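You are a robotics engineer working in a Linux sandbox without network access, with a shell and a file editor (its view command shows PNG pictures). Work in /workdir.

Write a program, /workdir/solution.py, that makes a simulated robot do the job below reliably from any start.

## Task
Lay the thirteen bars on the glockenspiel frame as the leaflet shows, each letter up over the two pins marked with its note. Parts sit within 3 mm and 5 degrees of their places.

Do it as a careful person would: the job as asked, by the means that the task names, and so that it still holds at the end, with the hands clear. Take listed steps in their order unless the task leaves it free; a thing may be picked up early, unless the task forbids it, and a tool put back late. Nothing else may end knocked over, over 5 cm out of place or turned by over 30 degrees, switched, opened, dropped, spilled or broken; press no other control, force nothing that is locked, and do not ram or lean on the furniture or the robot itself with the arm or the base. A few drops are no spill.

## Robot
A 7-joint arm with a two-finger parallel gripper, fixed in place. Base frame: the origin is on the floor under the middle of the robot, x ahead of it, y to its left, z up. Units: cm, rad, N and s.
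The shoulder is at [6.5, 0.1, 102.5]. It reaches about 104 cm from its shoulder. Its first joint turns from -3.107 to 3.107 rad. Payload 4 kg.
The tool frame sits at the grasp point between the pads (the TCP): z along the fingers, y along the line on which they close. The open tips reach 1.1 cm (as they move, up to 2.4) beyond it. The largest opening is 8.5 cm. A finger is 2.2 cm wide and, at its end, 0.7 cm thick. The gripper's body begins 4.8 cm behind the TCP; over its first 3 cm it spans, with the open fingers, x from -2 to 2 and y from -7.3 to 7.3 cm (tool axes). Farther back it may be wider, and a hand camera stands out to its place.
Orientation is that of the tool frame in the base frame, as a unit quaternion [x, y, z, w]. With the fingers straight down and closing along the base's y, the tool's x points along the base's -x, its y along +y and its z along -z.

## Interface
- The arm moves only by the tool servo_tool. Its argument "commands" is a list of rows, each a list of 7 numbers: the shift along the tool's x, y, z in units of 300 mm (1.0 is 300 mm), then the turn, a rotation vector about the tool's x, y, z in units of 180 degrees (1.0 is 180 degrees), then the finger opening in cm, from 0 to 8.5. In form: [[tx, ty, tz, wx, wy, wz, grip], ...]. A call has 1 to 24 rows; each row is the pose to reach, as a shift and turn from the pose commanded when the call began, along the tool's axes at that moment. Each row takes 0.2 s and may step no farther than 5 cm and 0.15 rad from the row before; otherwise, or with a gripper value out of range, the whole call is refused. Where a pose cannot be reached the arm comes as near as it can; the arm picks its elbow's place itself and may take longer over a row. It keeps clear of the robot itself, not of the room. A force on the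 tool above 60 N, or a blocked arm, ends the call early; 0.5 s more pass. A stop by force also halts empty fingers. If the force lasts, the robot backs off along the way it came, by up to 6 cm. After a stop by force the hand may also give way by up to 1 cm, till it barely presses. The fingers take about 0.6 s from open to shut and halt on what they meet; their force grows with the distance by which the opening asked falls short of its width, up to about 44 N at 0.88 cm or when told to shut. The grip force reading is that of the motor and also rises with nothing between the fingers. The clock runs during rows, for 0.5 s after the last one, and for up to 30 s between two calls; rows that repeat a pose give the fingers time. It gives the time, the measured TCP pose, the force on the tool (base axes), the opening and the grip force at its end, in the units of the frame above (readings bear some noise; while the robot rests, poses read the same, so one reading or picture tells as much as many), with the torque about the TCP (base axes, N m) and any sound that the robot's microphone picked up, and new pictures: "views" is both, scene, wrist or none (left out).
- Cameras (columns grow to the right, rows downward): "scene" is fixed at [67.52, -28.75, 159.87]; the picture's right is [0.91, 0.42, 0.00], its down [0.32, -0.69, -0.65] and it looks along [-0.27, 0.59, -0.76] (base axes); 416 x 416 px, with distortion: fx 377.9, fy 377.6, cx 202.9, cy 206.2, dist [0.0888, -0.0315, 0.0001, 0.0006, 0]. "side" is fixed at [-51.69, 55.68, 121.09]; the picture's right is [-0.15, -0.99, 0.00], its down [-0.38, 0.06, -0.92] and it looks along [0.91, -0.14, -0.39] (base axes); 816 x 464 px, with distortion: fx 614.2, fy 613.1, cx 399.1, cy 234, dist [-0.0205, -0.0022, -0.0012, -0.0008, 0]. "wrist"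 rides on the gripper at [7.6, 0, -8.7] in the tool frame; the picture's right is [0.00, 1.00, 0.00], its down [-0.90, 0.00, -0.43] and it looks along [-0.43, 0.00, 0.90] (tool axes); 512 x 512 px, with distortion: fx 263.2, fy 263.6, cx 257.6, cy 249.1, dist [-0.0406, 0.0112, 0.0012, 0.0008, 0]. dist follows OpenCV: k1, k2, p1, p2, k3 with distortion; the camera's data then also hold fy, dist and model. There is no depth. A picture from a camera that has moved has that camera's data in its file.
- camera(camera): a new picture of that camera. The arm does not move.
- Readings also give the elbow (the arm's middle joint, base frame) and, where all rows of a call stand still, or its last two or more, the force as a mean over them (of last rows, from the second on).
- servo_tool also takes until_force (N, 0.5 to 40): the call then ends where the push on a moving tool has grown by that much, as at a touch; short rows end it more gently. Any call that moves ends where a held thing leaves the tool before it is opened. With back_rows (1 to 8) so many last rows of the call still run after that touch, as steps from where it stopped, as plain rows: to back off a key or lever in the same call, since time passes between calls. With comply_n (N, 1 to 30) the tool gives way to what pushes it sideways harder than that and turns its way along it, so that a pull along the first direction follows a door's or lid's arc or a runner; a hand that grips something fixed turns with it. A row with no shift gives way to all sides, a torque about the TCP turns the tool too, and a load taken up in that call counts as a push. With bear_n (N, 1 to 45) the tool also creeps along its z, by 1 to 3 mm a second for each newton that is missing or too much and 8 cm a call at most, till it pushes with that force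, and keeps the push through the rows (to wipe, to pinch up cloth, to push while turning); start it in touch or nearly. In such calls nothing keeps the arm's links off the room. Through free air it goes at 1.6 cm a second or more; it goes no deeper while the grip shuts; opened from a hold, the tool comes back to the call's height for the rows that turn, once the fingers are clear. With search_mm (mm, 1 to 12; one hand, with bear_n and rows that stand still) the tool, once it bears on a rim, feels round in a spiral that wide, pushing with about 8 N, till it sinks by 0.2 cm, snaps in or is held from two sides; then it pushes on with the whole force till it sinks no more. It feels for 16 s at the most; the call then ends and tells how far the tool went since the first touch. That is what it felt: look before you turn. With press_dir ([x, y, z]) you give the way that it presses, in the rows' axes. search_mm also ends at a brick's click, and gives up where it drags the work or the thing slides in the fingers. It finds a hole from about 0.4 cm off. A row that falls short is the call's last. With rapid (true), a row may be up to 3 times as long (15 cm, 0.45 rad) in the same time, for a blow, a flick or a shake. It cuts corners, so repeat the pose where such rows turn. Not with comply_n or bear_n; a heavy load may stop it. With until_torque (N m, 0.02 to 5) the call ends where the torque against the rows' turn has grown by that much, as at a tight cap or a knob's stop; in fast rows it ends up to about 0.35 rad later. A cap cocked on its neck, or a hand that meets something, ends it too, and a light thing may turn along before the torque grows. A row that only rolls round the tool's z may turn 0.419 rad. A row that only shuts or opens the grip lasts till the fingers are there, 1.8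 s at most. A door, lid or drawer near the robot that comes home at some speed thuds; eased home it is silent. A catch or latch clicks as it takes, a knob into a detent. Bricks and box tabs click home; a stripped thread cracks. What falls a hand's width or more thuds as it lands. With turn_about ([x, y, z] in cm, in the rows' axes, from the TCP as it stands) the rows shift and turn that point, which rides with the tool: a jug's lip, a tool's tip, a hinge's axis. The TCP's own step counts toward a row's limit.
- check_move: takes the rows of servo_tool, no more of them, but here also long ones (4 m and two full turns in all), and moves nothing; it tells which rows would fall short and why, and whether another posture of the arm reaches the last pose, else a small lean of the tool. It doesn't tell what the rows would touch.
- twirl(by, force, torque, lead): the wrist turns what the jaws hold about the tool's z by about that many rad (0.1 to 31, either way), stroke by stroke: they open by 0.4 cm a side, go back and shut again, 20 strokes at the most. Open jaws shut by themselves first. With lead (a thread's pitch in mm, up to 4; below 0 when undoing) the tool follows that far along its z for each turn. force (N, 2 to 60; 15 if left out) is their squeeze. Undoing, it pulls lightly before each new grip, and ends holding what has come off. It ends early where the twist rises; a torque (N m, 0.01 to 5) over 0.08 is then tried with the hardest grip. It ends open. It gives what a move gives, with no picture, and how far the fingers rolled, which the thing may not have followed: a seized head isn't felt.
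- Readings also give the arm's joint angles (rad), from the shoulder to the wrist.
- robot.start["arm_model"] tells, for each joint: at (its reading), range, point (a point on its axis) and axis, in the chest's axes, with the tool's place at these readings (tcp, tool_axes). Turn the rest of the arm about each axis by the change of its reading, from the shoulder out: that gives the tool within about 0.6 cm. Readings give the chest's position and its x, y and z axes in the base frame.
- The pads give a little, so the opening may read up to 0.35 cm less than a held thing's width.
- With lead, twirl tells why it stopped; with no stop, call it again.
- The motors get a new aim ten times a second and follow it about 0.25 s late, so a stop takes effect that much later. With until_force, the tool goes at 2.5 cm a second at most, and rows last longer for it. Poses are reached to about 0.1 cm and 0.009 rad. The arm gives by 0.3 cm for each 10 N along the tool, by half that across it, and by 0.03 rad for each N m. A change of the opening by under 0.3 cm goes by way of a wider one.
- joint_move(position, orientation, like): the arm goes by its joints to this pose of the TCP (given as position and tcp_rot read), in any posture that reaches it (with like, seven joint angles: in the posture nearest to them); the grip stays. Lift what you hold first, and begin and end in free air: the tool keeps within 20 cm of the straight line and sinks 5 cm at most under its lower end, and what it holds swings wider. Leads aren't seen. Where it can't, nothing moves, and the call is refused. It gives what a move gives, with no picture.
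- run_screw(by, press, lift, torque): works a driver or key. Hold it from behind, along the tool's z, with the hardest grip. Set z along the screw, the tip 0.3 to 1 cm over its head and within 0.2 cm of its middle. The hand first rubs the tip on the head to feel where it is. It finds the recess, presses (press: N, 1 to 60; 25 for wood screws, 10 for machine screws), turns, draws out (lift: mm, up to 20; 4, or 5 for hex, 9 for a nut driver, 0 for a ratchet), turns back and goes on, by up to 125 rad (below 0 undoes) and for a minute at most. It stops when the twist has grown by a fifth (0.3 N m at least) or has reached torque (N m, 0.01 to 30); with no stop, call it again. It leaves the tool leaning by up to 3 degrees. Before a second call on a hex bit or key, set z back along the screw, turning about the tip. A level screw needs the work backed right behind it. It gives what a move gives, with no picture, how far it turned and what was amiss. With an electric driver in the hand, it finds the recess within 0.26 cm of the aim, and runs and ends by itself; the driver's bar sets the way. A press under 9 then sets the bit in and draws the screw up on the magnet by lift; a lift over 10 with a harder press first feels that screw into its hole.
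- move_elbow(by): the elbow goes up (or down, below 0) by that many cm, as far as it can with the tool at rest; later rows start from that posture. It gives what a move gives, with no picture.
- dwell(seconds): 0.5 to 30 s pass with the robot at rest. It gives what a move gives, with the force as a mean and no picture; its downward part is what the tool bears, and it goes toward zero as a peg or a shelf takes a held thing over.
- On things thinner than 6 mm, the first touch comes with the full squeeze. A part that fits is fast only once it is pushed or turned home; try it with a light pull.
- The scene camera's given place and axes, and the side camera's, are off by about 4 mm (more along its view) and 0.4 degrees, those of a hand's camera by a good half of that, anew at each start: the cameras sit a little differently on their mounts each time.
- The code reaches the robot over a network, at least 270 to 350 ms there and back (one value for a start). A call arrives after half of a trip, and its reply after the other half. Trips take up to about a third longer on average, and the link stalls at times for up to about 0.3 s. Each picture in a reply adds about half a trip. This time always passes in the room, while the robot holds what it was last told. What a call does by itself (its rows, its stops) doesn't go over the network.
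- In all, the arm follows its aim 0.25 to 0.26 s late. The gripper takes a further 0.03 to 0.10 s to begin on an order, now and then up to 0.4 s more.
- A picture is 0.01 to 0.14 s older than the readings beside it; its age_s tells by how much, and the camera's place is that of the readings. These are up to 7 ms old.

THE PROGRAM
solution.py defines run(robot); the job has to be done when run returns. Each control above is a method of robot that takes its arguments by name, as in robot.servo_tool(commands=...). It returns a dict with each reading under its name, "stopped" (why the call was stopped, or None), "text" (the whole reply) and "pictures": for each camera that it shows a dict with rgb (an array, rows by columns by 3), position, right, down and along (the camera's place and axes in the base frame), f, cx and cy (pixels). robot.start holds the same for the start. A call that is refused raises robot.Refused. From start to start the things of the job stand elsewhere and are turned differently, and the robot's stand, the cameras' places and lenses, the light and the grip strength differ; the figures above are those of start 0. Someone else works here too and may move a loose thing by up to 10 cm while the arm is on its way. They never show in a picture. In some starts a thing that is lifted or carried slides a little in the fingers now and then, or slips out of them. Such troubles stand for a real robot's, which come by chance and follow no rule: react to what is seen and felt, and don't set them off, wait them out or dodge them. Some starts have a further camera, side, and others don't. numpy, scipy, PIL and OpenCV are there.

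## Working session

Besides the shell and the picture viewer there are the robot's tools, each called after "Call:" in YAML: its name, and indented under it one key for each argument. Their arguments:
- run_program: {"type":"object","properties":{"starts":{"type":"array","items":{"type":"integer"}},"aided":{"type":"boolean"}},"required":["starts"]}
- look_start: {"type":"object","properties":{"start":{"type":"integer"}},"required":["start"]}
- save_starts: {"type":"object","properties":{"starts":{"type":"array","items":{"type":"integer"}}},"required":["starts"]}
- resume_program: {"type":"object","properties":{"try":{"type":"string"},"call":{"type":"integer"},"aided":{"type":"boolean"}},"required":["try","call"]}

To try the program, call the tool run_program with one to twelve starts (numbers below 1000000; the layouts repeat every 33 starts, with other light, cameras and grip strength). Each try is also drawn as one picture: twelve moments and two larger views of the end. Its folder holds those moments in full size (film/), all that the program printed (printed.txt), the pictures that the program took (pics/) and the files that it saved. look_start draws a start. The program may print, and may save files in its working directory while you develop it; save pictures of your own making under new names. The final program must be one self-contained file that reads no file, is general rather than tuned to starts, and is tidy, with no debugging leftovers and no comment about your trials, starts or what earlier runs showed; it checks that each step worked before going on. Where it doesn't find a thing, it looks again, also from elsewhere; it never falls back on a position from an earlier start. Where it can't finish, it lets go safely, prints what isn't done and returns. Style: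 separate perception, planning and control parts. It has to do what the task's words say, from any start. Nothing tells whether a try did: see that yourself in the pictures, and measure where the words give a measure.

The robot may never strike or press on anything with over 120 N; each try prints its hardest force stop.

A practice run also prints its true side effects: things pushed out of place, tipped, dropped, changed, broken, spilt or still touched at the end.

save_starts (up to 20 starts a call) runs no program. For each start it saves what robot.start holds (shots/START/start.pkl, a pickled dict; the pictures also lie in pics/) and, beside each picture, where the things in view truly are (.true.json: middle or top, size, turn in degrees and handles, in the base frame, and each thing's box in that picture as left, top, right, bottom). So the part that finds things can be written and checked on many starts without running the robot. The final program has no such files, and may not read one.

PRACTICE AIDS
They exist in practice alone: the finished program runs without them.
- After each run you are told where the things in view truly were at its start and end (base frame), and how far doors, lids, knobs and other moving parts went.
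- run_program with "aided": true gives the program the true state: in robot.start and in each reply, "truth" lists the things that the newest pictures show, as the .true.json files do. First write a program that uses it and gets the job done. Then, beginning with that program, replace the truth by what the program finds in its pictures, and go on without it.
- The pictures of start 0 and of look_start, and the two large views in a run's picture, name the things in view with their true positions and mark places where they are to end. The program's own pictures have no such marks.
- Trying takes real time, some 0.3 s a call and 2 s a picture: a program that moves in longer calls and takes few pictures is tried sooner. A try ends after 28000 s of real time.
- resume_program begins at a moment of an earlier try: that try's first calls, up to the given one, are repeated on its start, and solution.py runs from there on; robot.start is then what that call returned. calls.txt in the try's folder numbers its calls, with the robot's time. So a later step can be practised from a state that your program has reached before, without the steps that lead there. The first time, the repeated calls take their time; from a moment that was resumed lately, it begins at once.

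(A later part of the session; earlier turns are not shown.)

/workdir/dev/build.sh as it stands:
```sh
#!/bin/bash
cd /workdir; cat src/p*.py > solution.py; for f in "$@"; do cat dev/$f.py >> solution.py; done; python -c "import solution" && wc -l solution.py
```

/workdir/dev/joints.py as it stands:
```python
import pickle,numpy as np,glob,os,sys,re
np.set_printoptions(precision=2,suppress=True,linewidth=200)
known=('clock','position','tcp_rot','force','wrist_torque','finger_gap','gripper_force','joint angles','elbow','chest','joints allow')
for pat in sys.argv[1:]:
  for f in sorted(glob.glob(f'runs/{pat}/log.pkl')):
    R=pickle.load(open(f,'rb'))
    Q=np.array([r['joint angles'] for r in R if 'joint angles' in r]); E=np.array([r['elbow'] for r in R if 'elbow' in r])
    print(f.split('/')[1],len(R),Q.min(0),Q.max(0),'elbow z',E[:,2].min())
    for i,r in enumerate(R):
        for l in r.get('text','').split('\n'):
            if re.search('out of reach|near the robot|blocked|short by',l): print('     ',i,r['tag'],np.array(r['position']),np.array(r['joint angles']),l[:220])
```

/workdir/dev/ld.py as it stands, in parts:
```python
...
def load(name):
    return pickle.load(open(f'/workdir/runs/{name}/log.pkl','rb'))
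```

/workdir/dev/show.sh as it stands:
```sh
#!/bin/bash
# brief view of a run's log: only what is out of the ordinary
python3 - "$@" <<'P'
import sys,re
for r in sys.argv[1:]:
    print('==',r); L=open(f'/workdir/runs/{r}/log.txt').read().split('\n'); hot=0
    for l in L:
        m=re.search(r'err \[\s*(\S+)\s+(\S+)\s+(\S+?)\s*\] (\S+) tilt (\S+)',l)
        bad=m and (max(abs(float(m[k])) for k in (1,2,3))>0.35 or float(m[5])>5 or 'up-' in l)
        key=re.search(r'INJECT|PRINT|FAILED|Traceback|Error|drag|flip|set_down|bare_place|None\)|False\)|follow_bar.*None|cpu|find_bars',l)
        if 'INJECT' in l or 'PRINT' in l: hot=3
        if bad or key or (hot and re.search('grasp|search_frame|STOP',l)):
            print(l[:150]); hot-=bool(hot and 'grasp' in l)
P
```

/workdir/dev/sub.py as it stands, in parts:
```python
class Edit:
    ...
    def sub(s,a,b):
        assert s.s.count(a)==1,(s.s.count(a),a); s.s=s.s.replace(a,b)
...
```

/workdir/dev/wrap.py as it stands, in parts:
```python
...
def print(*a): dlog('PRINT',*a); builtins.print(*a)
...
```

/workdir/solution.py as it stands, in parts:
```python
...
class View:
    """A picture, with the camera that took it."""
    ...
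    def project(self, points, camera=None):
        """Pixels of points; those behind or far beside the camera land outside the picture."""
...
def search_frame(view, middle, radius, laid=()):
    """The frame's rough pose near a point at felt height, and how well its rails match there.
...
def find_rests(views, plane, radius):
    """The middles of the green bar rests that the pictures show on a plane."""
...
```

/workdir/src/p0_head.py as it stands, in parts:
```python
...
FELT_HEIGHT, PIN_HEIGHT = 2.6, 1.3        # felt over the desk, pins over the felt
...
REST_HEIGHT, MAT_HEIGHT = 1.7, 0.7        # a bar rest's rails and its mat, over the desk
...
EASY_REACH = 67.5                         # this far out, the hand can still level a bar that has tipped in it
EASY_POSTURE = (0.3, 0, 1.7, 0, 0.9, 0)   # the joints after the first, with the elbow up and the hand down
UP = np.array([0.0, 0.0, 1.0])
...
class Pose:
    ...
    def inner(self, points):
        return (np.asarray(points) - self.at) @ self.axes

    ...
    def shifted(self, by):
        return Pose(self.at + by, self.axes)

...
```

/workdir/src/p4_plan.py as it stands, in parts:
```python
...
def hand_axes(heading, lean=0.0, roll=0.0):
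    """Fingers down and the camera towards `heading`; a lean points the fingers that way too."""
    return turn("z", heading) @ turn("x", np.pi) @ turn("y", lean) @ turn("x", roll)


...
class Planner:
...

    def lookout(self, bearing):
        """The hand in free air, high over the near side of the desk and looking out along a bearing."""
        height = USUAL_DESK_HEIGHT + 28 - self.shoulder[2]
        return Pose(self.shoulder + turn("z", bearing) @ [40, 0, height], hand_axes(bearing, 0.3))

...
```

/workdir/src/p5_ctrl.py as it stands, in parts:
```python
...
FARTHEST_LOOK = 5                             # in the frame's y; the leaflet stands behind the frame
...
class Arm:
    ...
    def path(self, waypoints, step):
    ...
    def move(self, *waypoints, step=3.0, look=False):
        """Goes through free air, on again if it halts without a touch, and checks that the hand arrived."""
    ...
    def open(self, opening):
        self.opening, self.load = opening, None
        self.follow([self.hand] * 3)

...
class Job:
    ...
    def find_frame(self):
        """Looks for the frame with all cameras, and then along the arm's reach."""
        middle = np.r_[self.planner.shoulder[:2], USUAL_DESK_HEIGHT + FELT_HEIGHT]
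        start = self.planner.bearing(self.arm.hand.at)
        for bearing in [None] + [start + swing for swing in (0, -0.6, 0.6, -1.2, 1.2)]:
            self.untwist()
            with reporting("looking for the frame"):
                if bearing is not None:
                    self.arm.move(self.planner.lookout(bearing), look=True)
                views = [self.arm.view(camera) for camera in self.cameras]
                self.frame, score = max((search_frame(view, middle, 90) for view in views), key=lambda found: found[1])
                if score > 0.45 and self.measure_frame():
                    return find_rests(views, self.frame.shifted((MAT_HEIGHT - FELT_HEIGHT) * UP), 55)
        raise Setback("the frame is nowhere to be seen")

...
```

```bash
cd /workdir && python dev/joints.py '036_*' | cut -c1-250; dev/show.sh 036_start28 036_start29 036_start31 036_start32; grep -h STOP runs/036_*/log.txt | cut -c1-170; for s in 28 29 31 32; do echo $s; grep "pick.*#\|fit_frame" runs/036_start$s/log.txt | awk '/pick/{printf "\n%s", $0} /fit_frame/{printf " %s", $(NF-1)}' | head -6 | cut -c1-200; done; python - <<'P'
import pickle,numpy as np
R=pickle.load(open('/workdir/runs/036_start28/log.pkl','rb'))
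for r in R[:4]: print(r['tag'],r['clock'],r['position'],r['joint angles'])
print(R[2]['text'])
P
```

```text
036_start28 172 [-0.22 -0.76 -0.51  0.54 -0.15  0.24 -0.89] [2.29 1.2  1.43 1.94 0.75 1.66 2.29] elbow z 117.95
036_start29 170 [ 0.1   0.12 -0.01  0.49 -0.73  0.38 -0.65] [1.76 1.25 0.8  1.78 0.   1.52 1.77] elbow z 115.44
036_start31 175 [ 0.14  0.47 -0.28  0.43 -1.04  0.17 -0.71] [1.59 1.24 0.99 1.86 0.13 1.61 2.48] elbow z 115.72
036_start32 171 [ 0.06  0.29 -0.05  0.41 -0.68  0.3  -0.48] [1.85 1.25 0.78 1.94 0.01 1.55 2.01] elbow z 115.57
== 036_start28
#13 find_bars -> 
#16 find_bars -> 
PRINT All thirteen bars lie on their pins.
cpu 18.814528868
== 036_start29
#9 find_bars -> 
#12 find_bars -> 
PRINT All thirteen bars lie on their pins.
cpu 19.840171994
== 036_start31
#8 find_bars -> 
#11 find_bars -> 
#168 follow_bar F# -> F# [59.6  53.07 79.31] h45 up1.00 o0.58 l0.82 | err [-0.1  -0.13  0.51] -0 tilt 0 t=355
#173 find_bars -> 
PRINT All thirteen bars lie on their pins.
cpu 24.615473042999998
== 036_start32
#9 find_bars -> 
#12 find_bars -> 
#168 follow_bar C# -> C# [54.18 52.64 79.25] h44 up1.00 o0.52 l0.84 | err [-0.02 -0.06  0.45] -1 tilt 0 t=353
PRINT All thirteen bars lie on their pins.
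cpu 18.700009659000003
28
 0.96 0.96
#21 pick C# -> P[ 0.02 -0.02 -0.78] [  0.1  -9.1 179.9] t=64 0.95 0.95
#32 pick D# -> P[ 0.15  0.1  -0.7 ] [   0.1   -6.  -179.8] t=87 0.92 0.94
#45 pick F# -> P[ 0.22  0.04 -0.97] [ -0.2  -6.2 180. ] t=111 0.86 0.95
#56 pick G# -> P[-0.    0.07 -0.7 ] [   0.2   -6.1 -179.9] t=133 0.87 0.91
#68 pick A# -> P[ 0.12  0.01 -0.77] [   0.3   -6.  -180. ] t=159 0.94 0.94 0.90 0.99 0.92 0.96 0.91 0.96 0.73 0.96 0.83 0.95 0.90 0.95 0.88 0.99 0.88 0.95 0.96 0.97
29
 0.96 0.96
#17 pick C# -> P[ 0.33 -0.09 -0.63] [   0.5  -18.1 -179.8] t=57 0.92 0.94
#28 pick D# -> P[ 0.28 -0.02 -0.47] [  -0.1  -14.9 -180. ] t=81 0.94 0.93
#40 pick F# -> P[ 0.16 -0.03 -0.69] [  -0.1  -15.1 -179.7] t=105 0.93 0.95
#52 pick G# -> P[ 0.17 -0.07 -0.69] [   0.3  -15.1 -180. ] t=130 0.87 0.93
#63 pick A# -> P[ 0.19 -0.11 -0.68] [  0.3 -15.  179.8] t=155 0.88 0.91 0.88 0.94 0.93 0.93 0.88 0.92 0.78 0.91 0.86 0.95 0.86 0.92 0.92 0.92 0.89 0.91 0.78 0.82
31
 0.52 0.96
#16 pick C# -> P[ 0.22  0.09 -0.54] [  0.4 -18.  179.8] t=53 0.94 0.94
#29 pick D# -> P[ 0.16 -0.02 -0.6 ] [  -0.1  -18.1 -180. ] t=78 0.95 0.94
#40 pick F# -> P[ 0.1  -0.01 -0.53] [  0.  -15.1 179.6] t=100 0.97 0.96
#51 pick G# -> P[ 0.21  0.02 -0.68] [  0.1 -15.3 180. ] t=123 0.99 0.95
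#64 pick A# -> P[-0.01 -0.02 -0.62] [  -0.1  -15.3 -179.7] t=150 0.93 0.93 0.85 0.96 0.93 0.94 0.91 0.95 0.81 0.95 0.79 0.93 0.90 0.92 0.92 0.94 0.93 0.91 0.81 0.84
32
 0.91 0.97
#17 pick C# -> P[ 0.05 -0.   -0.82] [ -0.2  -9.1 179.8] t=55 0.94 0.94
#30 pick D# -> P[ 0.26  0.04 -0.9 ] [  0.1  -6.  179.7] t=79 0.90 0.94
#41 pick F# -> P[-0.26 -0.12 -0.78] [ -0.1  -5.9 180. ] t=101 0.85 0.95
#52 pick G# -> P[ 0.1  -0.15 -0.74] [   0.3   -9.  -180. ] t=124 0.87 0.97
#65 pick A# -> P[ 0.07 -0.03 -0.8 ] [  -0.2   -6.3 -180. ] t=150 0.94 0.92 0.88 0.98 0.95 0.97 0.87 0.98 0.84 0.95 0.78 0.92 0.88 0.94 0.94 0.93 0.92 0.94 0.84 0.83
start 0.0 [45.54, 3.44, 104.23] [2.288, -0.763, 1.429, 1.642, 0.754, 1.614, 2.271]
find_frame/untwist/rise 1.1 [45.55, 3.42, 106.32] [2.288, -0.742, 1.412, 1.59, 0.735, 1.662, 2.293]
find_frame/untwist/change_posture 8.8 [45.52, 3.4, 106.28] [0.066, 0.01, -0.019, 1.841, 0.002, 0.995, -0.01]Traceback (most recent call last):
  File "<stdin>", line 3, in <module>
KeyError: 'clock'
```

Call:
save_starts:
  starts: [20001,20102,20203,20304,20405,20506,20607,20708,20809,20910,21011,21112,21213,21314,21415,21516,21617,21718,21819,21920]

```text
shots/20001: start.pkl, pics/000_scene.true.json, pics/000_wrist.true.json, pics/000_side.true.json
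shots/20102: start.pkl, pics/000_scene.true.json, pics/000_wrist.true.json, pics/000_side.true.json
shots/20203: start.pkl, pics/000_scene.true.json, pics/000_wrist.true.json, pics/000_side.true.json
shots/20304: start.pkl, pics/000_scene.true.json, pics/000_wrist.true.json, pics/000_side.true.json
shots/20405: start.pkl, pics/000_scene.true.json, pics/000_wrist.true.json, pics/000_side.true.json
shots/20506: start.pkl, pics/000_scene.true.json, pics/000_wrist.true.json, pics/000_side.true.json
shots/20607: start.pkl, pics/000_scene.true.json, pics/000_wrist.true.json, pics/000_side.true.json
shots/20708: start.pkl, pics/000_scene.true.json, pics/000_wrist.true.json, pics/000_side.true.json
shots/20809: start.pkl, pics/000_scene.true.json, pics/000_wrist.true.json, pics/000_side.true.json
shots/20910: start.pkl, pics/000_scene.true.json, pics/000_wrist.true.json, pics/000_side.true.json
shots/21011: start.pkl, pics/000_scene.true.json, pics/000_wrist.true.json, pics/000_side.true.json
shots/21112: start.pkl, pics/000_scene.true.json, pics/000_wrist.true.json, pics/000_side.true.json
shots/21213: start.pkl, pics/000_scene.true.json, pics/000_wrist.true.json, pics/000_side.true.json
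shots/21314: start.pkl, pics/000_scene.true.json, pics/000_wrist.true.json, pics/000_side.true.json
shots/21415: start.pkl, pics/000_scene.true.json, pics/000_wrist.true.json, pics/000_side.true.json
shots/21516: start.pkl, pics/000_scene.true.json, pics/000_wrist.true.json, pics/000_side.true.json
shots/21617: start.pkl, pics/000_scene.true.json, pics/000_wrist.true.json, pics/000_side.true.json
shots/21718: start.pkl, pics/000_scene.true.json, pics/000_wrist.true.json, pics/000_side.true.json
shots/21819: start.pkl, pics/000_scene.true.json, pics/000_wrist.true.json, pics/000_side.true.json
shots/21920: start.pkl, pics/000_scene.true.json, pics/000_wrist.true.json, pics/000_side.true.json
```

Call:
save_starts:
  starts: [322021,322122,322223,322324,322425,322526,322627,322728,322829,322930,323031,323132,323233,323334,323435,323536,323637,323738,323839,323940]

```text
shots/322021: start.pkl, pics/000_scene.true.json, pics/000_wrist.true.json, pics/000_side.true.json
shots/322122: start.pkl, pics/000_scene.true.json, pics/000_wrist.true.json, pics/000_side.true.json
shots/322223: start.pkl, pics/000_scene.true.json, pics/000_wrist.true.json, pics/000_side.true.json
shots/322324: start.pkl, pics/000_scene.true.json, pics/000_wrist.true.json, pics/000_side.true.json
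shots/322425: start.pkl, pics/000_scene.true.json, pics/000_wrist.true.json, pics/000_side.true.json
shots/322526: start.pkl, pics/000_scene.true.json, pics/000_wrist.true.json, pics/000_side.true.json
shots/322627: start.pkl, pics/000_scene.true.json, pics/000_wrist.true.json, pics/000_side.true.json
shots/322728: start.pkl, pics/000_scene.true.json, pics/000_wrist.true.json, pics/000_side.true.json
shots/322829: start.pkl, pics/000_scene.true.json, pics/000_wrist.true.json, pics/000_side.true.json
shots/322930: start.pkl, pics/000_scene.true.json, pics/000_wrist.true.json, pics/000_side.true.json
shots/323031: start.pkl, pics/000_scene.true.json, pics/000_wrist.true.json, pics/000_side.true.json
shots/323132: start.pkl, pics/000_scene.true.json, pics/000_wrist.true.json, pics/000_side.true.json
shots/323233: start.pkl, pics/000_scene.true.json, pics/000_wrist.true.json, pics/000_side.true.json
shots/323334: start.pkl, pics/000_scene.true.json, pics/000_wrist.true.json, pics/000_side.true.json
shots/323435: start.pkl, pics/000_scene.true.json, pics/000_wrist.true.json, pics/000_side.true.json
shots/323536: start.pkl, pics/000_scene.true.json, pics/000_wrist.true.json, pics/000_side.true.json
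shots/323637: start.pkl, pics/000_scene.true.json, pics/000_wrist.true.json, pics/000_side.true.json
shots/323738: start.pkl, pics/000_scene.true.json, pics/000_wrist.true.json, pics/000_side.true.json
shots/323839: start.pkl, pics/000_scene.true.json, pics/000_wrist.true.json, pics/000_side.true.json
shots/323940: start.pkl, pics/000_scene.true.json, pics/000_wrist.true.json, pics/000_side.true.json
```

```bash
cd /workdir && python3 - <<'P'
import sys; sys.path.insert(0,'dev')
from sub import Edit
with Edit('src/p0_head.py') as e:
    e.sub("EASY_POSTURE = (0.3, 0, 1.7, 0, 0.9, 0) ","EASY_POSTURE = (0.3, 0, 1.5, 0, 1.3, 0) ")
with Edit('src/p4_plan.py') as e:
    e.sub("def lookout(self, bearing):","def lookout(self, bearing, lean=0.0):")
    e.sub("hand_axes(bearing, 0.3))","hand_axes(bearing, lean))")
with Edit('src/p5_ctrl.py') as e:
    e.sub("self.arm.move(self.planner.lookout(bearing), look=True)","self.arm.move(self.planner.lookout(bearing, lean=0.3), look=True)")
P
dev/build.sh; cat > dev/scan.py <<'P'
import pickle,numpy as np,glob,json,sys
sys.path.insert(0,'/workdir')
from solution import *
from multiprocessing import Pool
np.set_printoptions(precision=2,suppress=True,linewidth=200)
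cv2.setNumThreads(1)
def one(s):
    r=pickle.load(open(f'/workdir/shots/{s}/start.pkl','rb'))
    sh=np.add(r['chest position'],r['arm_model']['point'][1]); middle=np.r_[sh[:2],78.6]
    views=[View(p,r['finger_gap']) if c=='wrist' else View(p) for c,p in r['pictures'].items()]
    T=[t for f in glob.glob(f'/workdir/shots/{s}/pics/*.true.json') for t in (lambda j: j if isinstance(j,list) else j.get('things',j.get('truth')))(json.load(open(f)))]
    fr=[t['centre'] for t in T if 'frame' in t['name']]
    bars=np.unique(np.array([t['centre'] for t in T if 'note bar' in t['name']]).round(1),axis=0)
    found=[search_frame(v,middle,90) for v in views]; out=[]
    for keep in (views,[v for v,c in zip(views,r['pictures']) if c!='side']):
        f,sc=max([x for x,v in zip(found,views) if v in keep],key=lambda x:x[1])
        rests=[x for x in find_rests(keep,f.shifted((MAT_HEIGHT-FELT_HEIGHT)*UP),55) if f.inner(x)[1]<FARTHEST_LOOK]
        far=max(min([np.linalg.norm((b-x)[:2]) for x in rests] or [99]) for b in bars)
        out.append('sc%.2f err%.1f h%.0f rests%d far%.0f'%(sc,np.linalg.norm((f.at-fr[0])[:2]) if fr else -1,np.degrees(f.heading),len(rests),far))
    b=np.arctan2(*(np.array(r['position'])-sh)[1::-1]); q=np.array(r['joint angles'])
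    return f"{s} {np.array(r['position']).round(0)} twist {np.abs(q-np.r_[b,EASY_POSTURE])[[0,2,4]].max():.2f} | "+' | '.join(out)
if __name__=='__main__':
    with Pool(4) as p:
        for l in p.imap(one,[int(x) for x in sys.argv[1:]]): print(l)
P
time python dev/scan.py $(ls shots | awk '$1>20000')
```

```text
wrote /workdir/src/p0_head.py
wrote /workdir/src/p4_plan.py
wrote /workdir/src/p5_ctrl.py
1493 solution.py
20001 [ 46.   5. 107.] twist 1.09 | sc0.76 err-1.0 h-45 rests2 far13 | sc0.76 err-1.0 h-45 rests2 far13
20102 [ 32.  39. 104.] twist 0.01 | sc0.85 err0.0 h-45 rests2 far13 | sc0.85 err0.0 h-45 rests2 far14
20203 [ 44.  12. 109.] twist 1.18 | sc0.86 err-1.0 h-45 rests2 far13 | sc0.83 err-1.0 h-45 rests2 far13
20304 [ 48.   8. 109.] twist 1.25 | sc0.80 err-1.0 h-45 rests3 far13 | sc0.74 err-1.0 h-45 rests3 far12
20405 [ 48.  26. 101.] twist 0.29 | sc0.77 err1.2 h-45 rests3 far13 | sc0.76 err1.8 h-45 rests2 far14
20506 [  7.  45. 104.] twist 0.02 | sc0.90 err-1.0 h-45 rests2 far12 | sc0.90 err-1.0 h-45 rests2 far12
20607 [ 43.  15. 107.] twist 1.09 | sc0.85 err-1.0 h-45 rests2 far13 | sc0.82 err-1.0 h-45 rests2 far13
20708 [  5.  37. 109.] twist 0.03 | sc0.84 err-1.0 h-45 rests2 far13 | sc0.84 err-1.0 h-45 rests2 far13
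20809 [ 36.  35. 105.] twist 0.02 | sc0.85 err0.2 h-45 rests3 far12 | sc0.85 err0.2 h-45 rests2 far13
20910 [ 21.  40. 111.] twist 0.03 | sc0.85 err0.9 h-45 rests2 far13 | sc0.72 err0.5 h-45 rests3 far13
21011 [ 51.  14. 102.] twist 0.83 | sc0.89 err-1.0 h-45 rests2 far13 | sc0.75 err-1.0 h-45 rests2 far13
21112 [ 16.  41. 104.] twist 0.06 | sc0.86 err-1.0 h-45 rests2 far12 | sc0.86 err-1.0 h-45 rests2 far13
21213 [ 44.  20. 103.] twist 0.68 | sc0.84 err1.3 h-45 rests2 far15 | sc0.80 err1.3 h-45 rests2 far14
21314 [  1.  42. 103.] twist 0.06 | sc0.79 err-1.0 h-45 rests2 far12 | sc0.79 err-1.0 h-45 rests2 far13
21415 [ 45.   7. 107.] twist 1.13 | sc0.78 err-1.0 h-45 rests2 far13 | sc0.78 err-1.0 h-45 rests2 far13
21516 [  5.  46. 108.] twist 0.01 | sc0.83 err-1.0 h-45 rests2 far12 | sc0.83 err-1.0 h-45 rests2 far13
21617 [ 24.  39. 106.] twist 0.02 | sc0.81 err0.9 h-45 rests2 far13 | sc0.79 err0.3 h-45 rests2 far13
21718 [ 45.   7. 107.] twist 1.14 | sc0.85 err-1.0 h-45 rests2 far12 | sc0.84 err-1.0 h-45 rests2 far12
21819 [ 28.  37. 110.] twist 0.02 | sc0.87 err0.9 h-45 rests3 far13 | sc0.80 err1.4 h-45 rests3 far13
21920 [  9.  37. 110.] twist 0.04 | sc0.83 err-1.0 h-45 rests2 far12 | sc0.83 err-1.0 h-45 rests2 far13
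322021 [ 37.  27. 103.] twist 0.22 | sc0.77 err0.2 h-45 rests2 far13 | sc0.71 err0.4 h-45 rests3 far13
322122 [ 43.  19. 106.] twist 0.61 | sc0.80 err1.3 h-45 rests2 far13 | sc0.72 err0.6 h-45 rests2 far13
322223 [ 51.   5. 105.] twist 1.13 | sc0.86 err-1.0 h-45 rests2 far13 | sc0.83 err-1.0 h-45 rests2 far14
322324 [ 27.  37. 108.] twist 0.04 | sc0.78 err0.8 h-45 rests2 far13 | sc0.78 err0.8 h-45 rests3 far15
322425 [ 18.  42. 106.] twist 0.01 | sc0.83 err-1.0 h-45 rests2 far12 | sc0.83 err-1.0 h-45 rests2 far13
322526 [ 29.  35. 102.] twist 0.03 | sc0.81 err0.8 h-45 rests2 far14 | sc0.78 err1.4 h-45 rests2 far16
322627 [ 27.  37. 103.] twist 0.05 | sc0.82 err0.8 h-45 rests2 far12 | sc0.82 err0.8 h-45 rests2 far14
322728 [ 30.  35. 109.] twist 0.03 | sc0.77 err0.1 h-45 rests2 far13 | sc0.77 err0.1 h-45 rests3 far13
322829 [ 27.  35. 107.] twist 0.06 | sc0.86 err0.2 h-45 rests2 far13 | sc0.82 err0.2 h-45 rests2 far14
322930 [ 42.  19. 109.] twist 0.56 | sc0.87 err0.6 h-45 rests2 far13 | sc0.87 err0.6 h-45 rests2 far14
323031 [ 14.  44. 103.] twist 0.02 | sc0.82 err-1.0 h-45 rests2 far13 | sc0.82 err-1.0 h-45 rests2 far12
323132 [ 45.  31. 104.] twist 0.09 | sc0.86 err1.0 h-45 rests3 far14 | sc0.82 err1.3 h-45 rests3 far14
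323233 [ 42.  21. 101.] twist 0.62 | sc0.86 err0.9 h-45 rests2 far12 | sc0.80 err1.5 h-45 rests2 far13
323334 [ 42.  18. 110.] twist 0.52 | sc0.87 err0.2 h-45 rests2 far13 | sc0.87 err1.0 h-45 rests2 far13
323435 [ 28.  35. 101.] twist 0.03 | sc0.85 err1.7 h-45 rests2 far14 | sc0.75 err1.0 h-45 rests2 far14
323536 [ 38.  35. 101.] twist 0.13 | sc0.85 err0.4 h-45 rests2 far13 | sc0.83 err1.2 h-45 rests2 far15
323637 [ 37.  28. 101.] twist 0.14 | sc0.82 err1.1 h-45 rests3 far13 | sc0.82 err1.1 h-45 rests2 far15
323738 [ 44.  -4. 108.] twist 2.15 | sc0.75 err-1.0 h-45 rests2 far13 | sc0.68 err-1.0 h-45 rests2 far13
323839 [ 49.  24. 105.] twist 0.64 | sc0.83 err-1.0 h-45 rests2 far12 | sc0.78 err-1.0 h-45 rests2 far13
323940 [ 42.  18. 109.] twist 0.54 | sc0.84 err0.4 h-45 rests2 far12 | sc0.84 err0.1 h-45 rests2 far12
real	1m25.810s
user	2m43.501s
sys	0m3.356s
```

```bash
cd /workdir && cat > /tmp/third.py <<'P'
import pickle,numpy as np,glob,json,sys
sys.path.insert(0,'/workdir')
from solution import *
np.set_printoptions(precision=0,suppress=True,linewidth=200)
tiles=[]
for s,side in [(20304,1),(20405,1),(20809,1),(20910,0),(21819,1),(322021,0),(322324,0),(322728,0),(323132,1),(323637,1)]:
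    r=pickle.load(open(f'/workdir/shots/{s}/start.pkl','rb'))
    sh=np.add(r['chest position'],r['arm_model']['point'][1]); middle=np.r_[sh[:2],78.6]
    V={c:View(p,r['finger_gap']) if c=='wrist' else View(p) for c,p in r['pictures'].items() if side or c!='side'}
    f,sc=search_frame(V['scene'],middle,90)
    rests=find_rests(list(V.values()),f.shifted((MAT_HEIGHT-FELT_HEIGHT)*UP),55)
    print(s,[f.inner(x)[:2] for x in rests])
    im=np.ascontiguousarray(r['pictures']['scene']['rgb'][...,::-1]).astype(np.uint8)
    for i,x in enumerate(rests):
        u=tuple(np.int32(V['scene'].project(x))); cv2.circle(im,u,8,(255,0,255),2); cv2.putText(im,str(i),(u[0]+9,u[1]),0,0.6,(0,255,255),2)
    tiles.append(cv2.resize(im,(340,340)))
cv2.imwrite('/tmp/third.png',np.vstack([np.hstack(tiles[:5]),np.hstack(tiles[5:])]))
P
python /tmp/third.py
```

```text
20304 [array([ 35., -10.]), array([-31., -13.]), array([ 4., 49.]), array([32.,  6.])]
20405 [array([ 32., -12.]), array([-28., -11.]), array([ 7., 50.]), array([34.,  6.])]
20809 [array([31., -7.]), array([-32., -11.]), array([36.,  3.])]
20910 [array([31., -8.]), array([-32., -14.]), array([35.,  5.])]
21819 [array([ 32., -11.]), array([-30., -10.]), array([12., 49.]), array([36.,  2.])]
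322021 [array([-34., -12.]), array([ 32., -11.]), array([37.,  4.])]
322324 [array([ 33., -12.]), array([-28., -11.]), array([32.,  3.])]
322728 [array([-31., -14.]), array([31., -8.]), array([35.,  5.])]
323132 [array([ 33., -10.]), array([-31., -13.]), array([12., 48.]), array([35.,  3.])]
323637 [array([ 31., -10.]), array([-32., -11.]), array([36.,  5.])]
```

View /tmp/third.png

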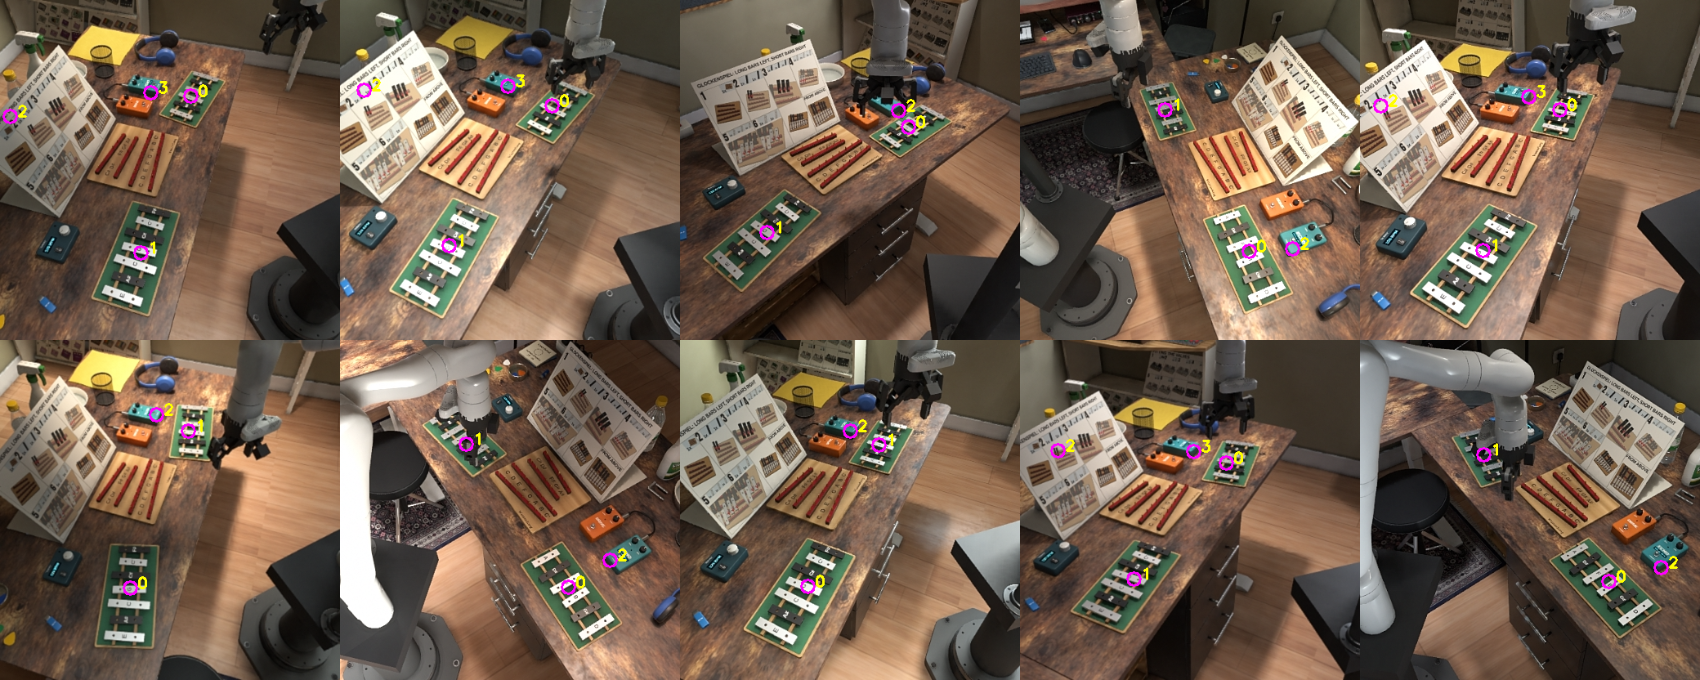

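```bash
cd /workdir && dev/build.sh wrap
```

```text
1558 solution.py
```

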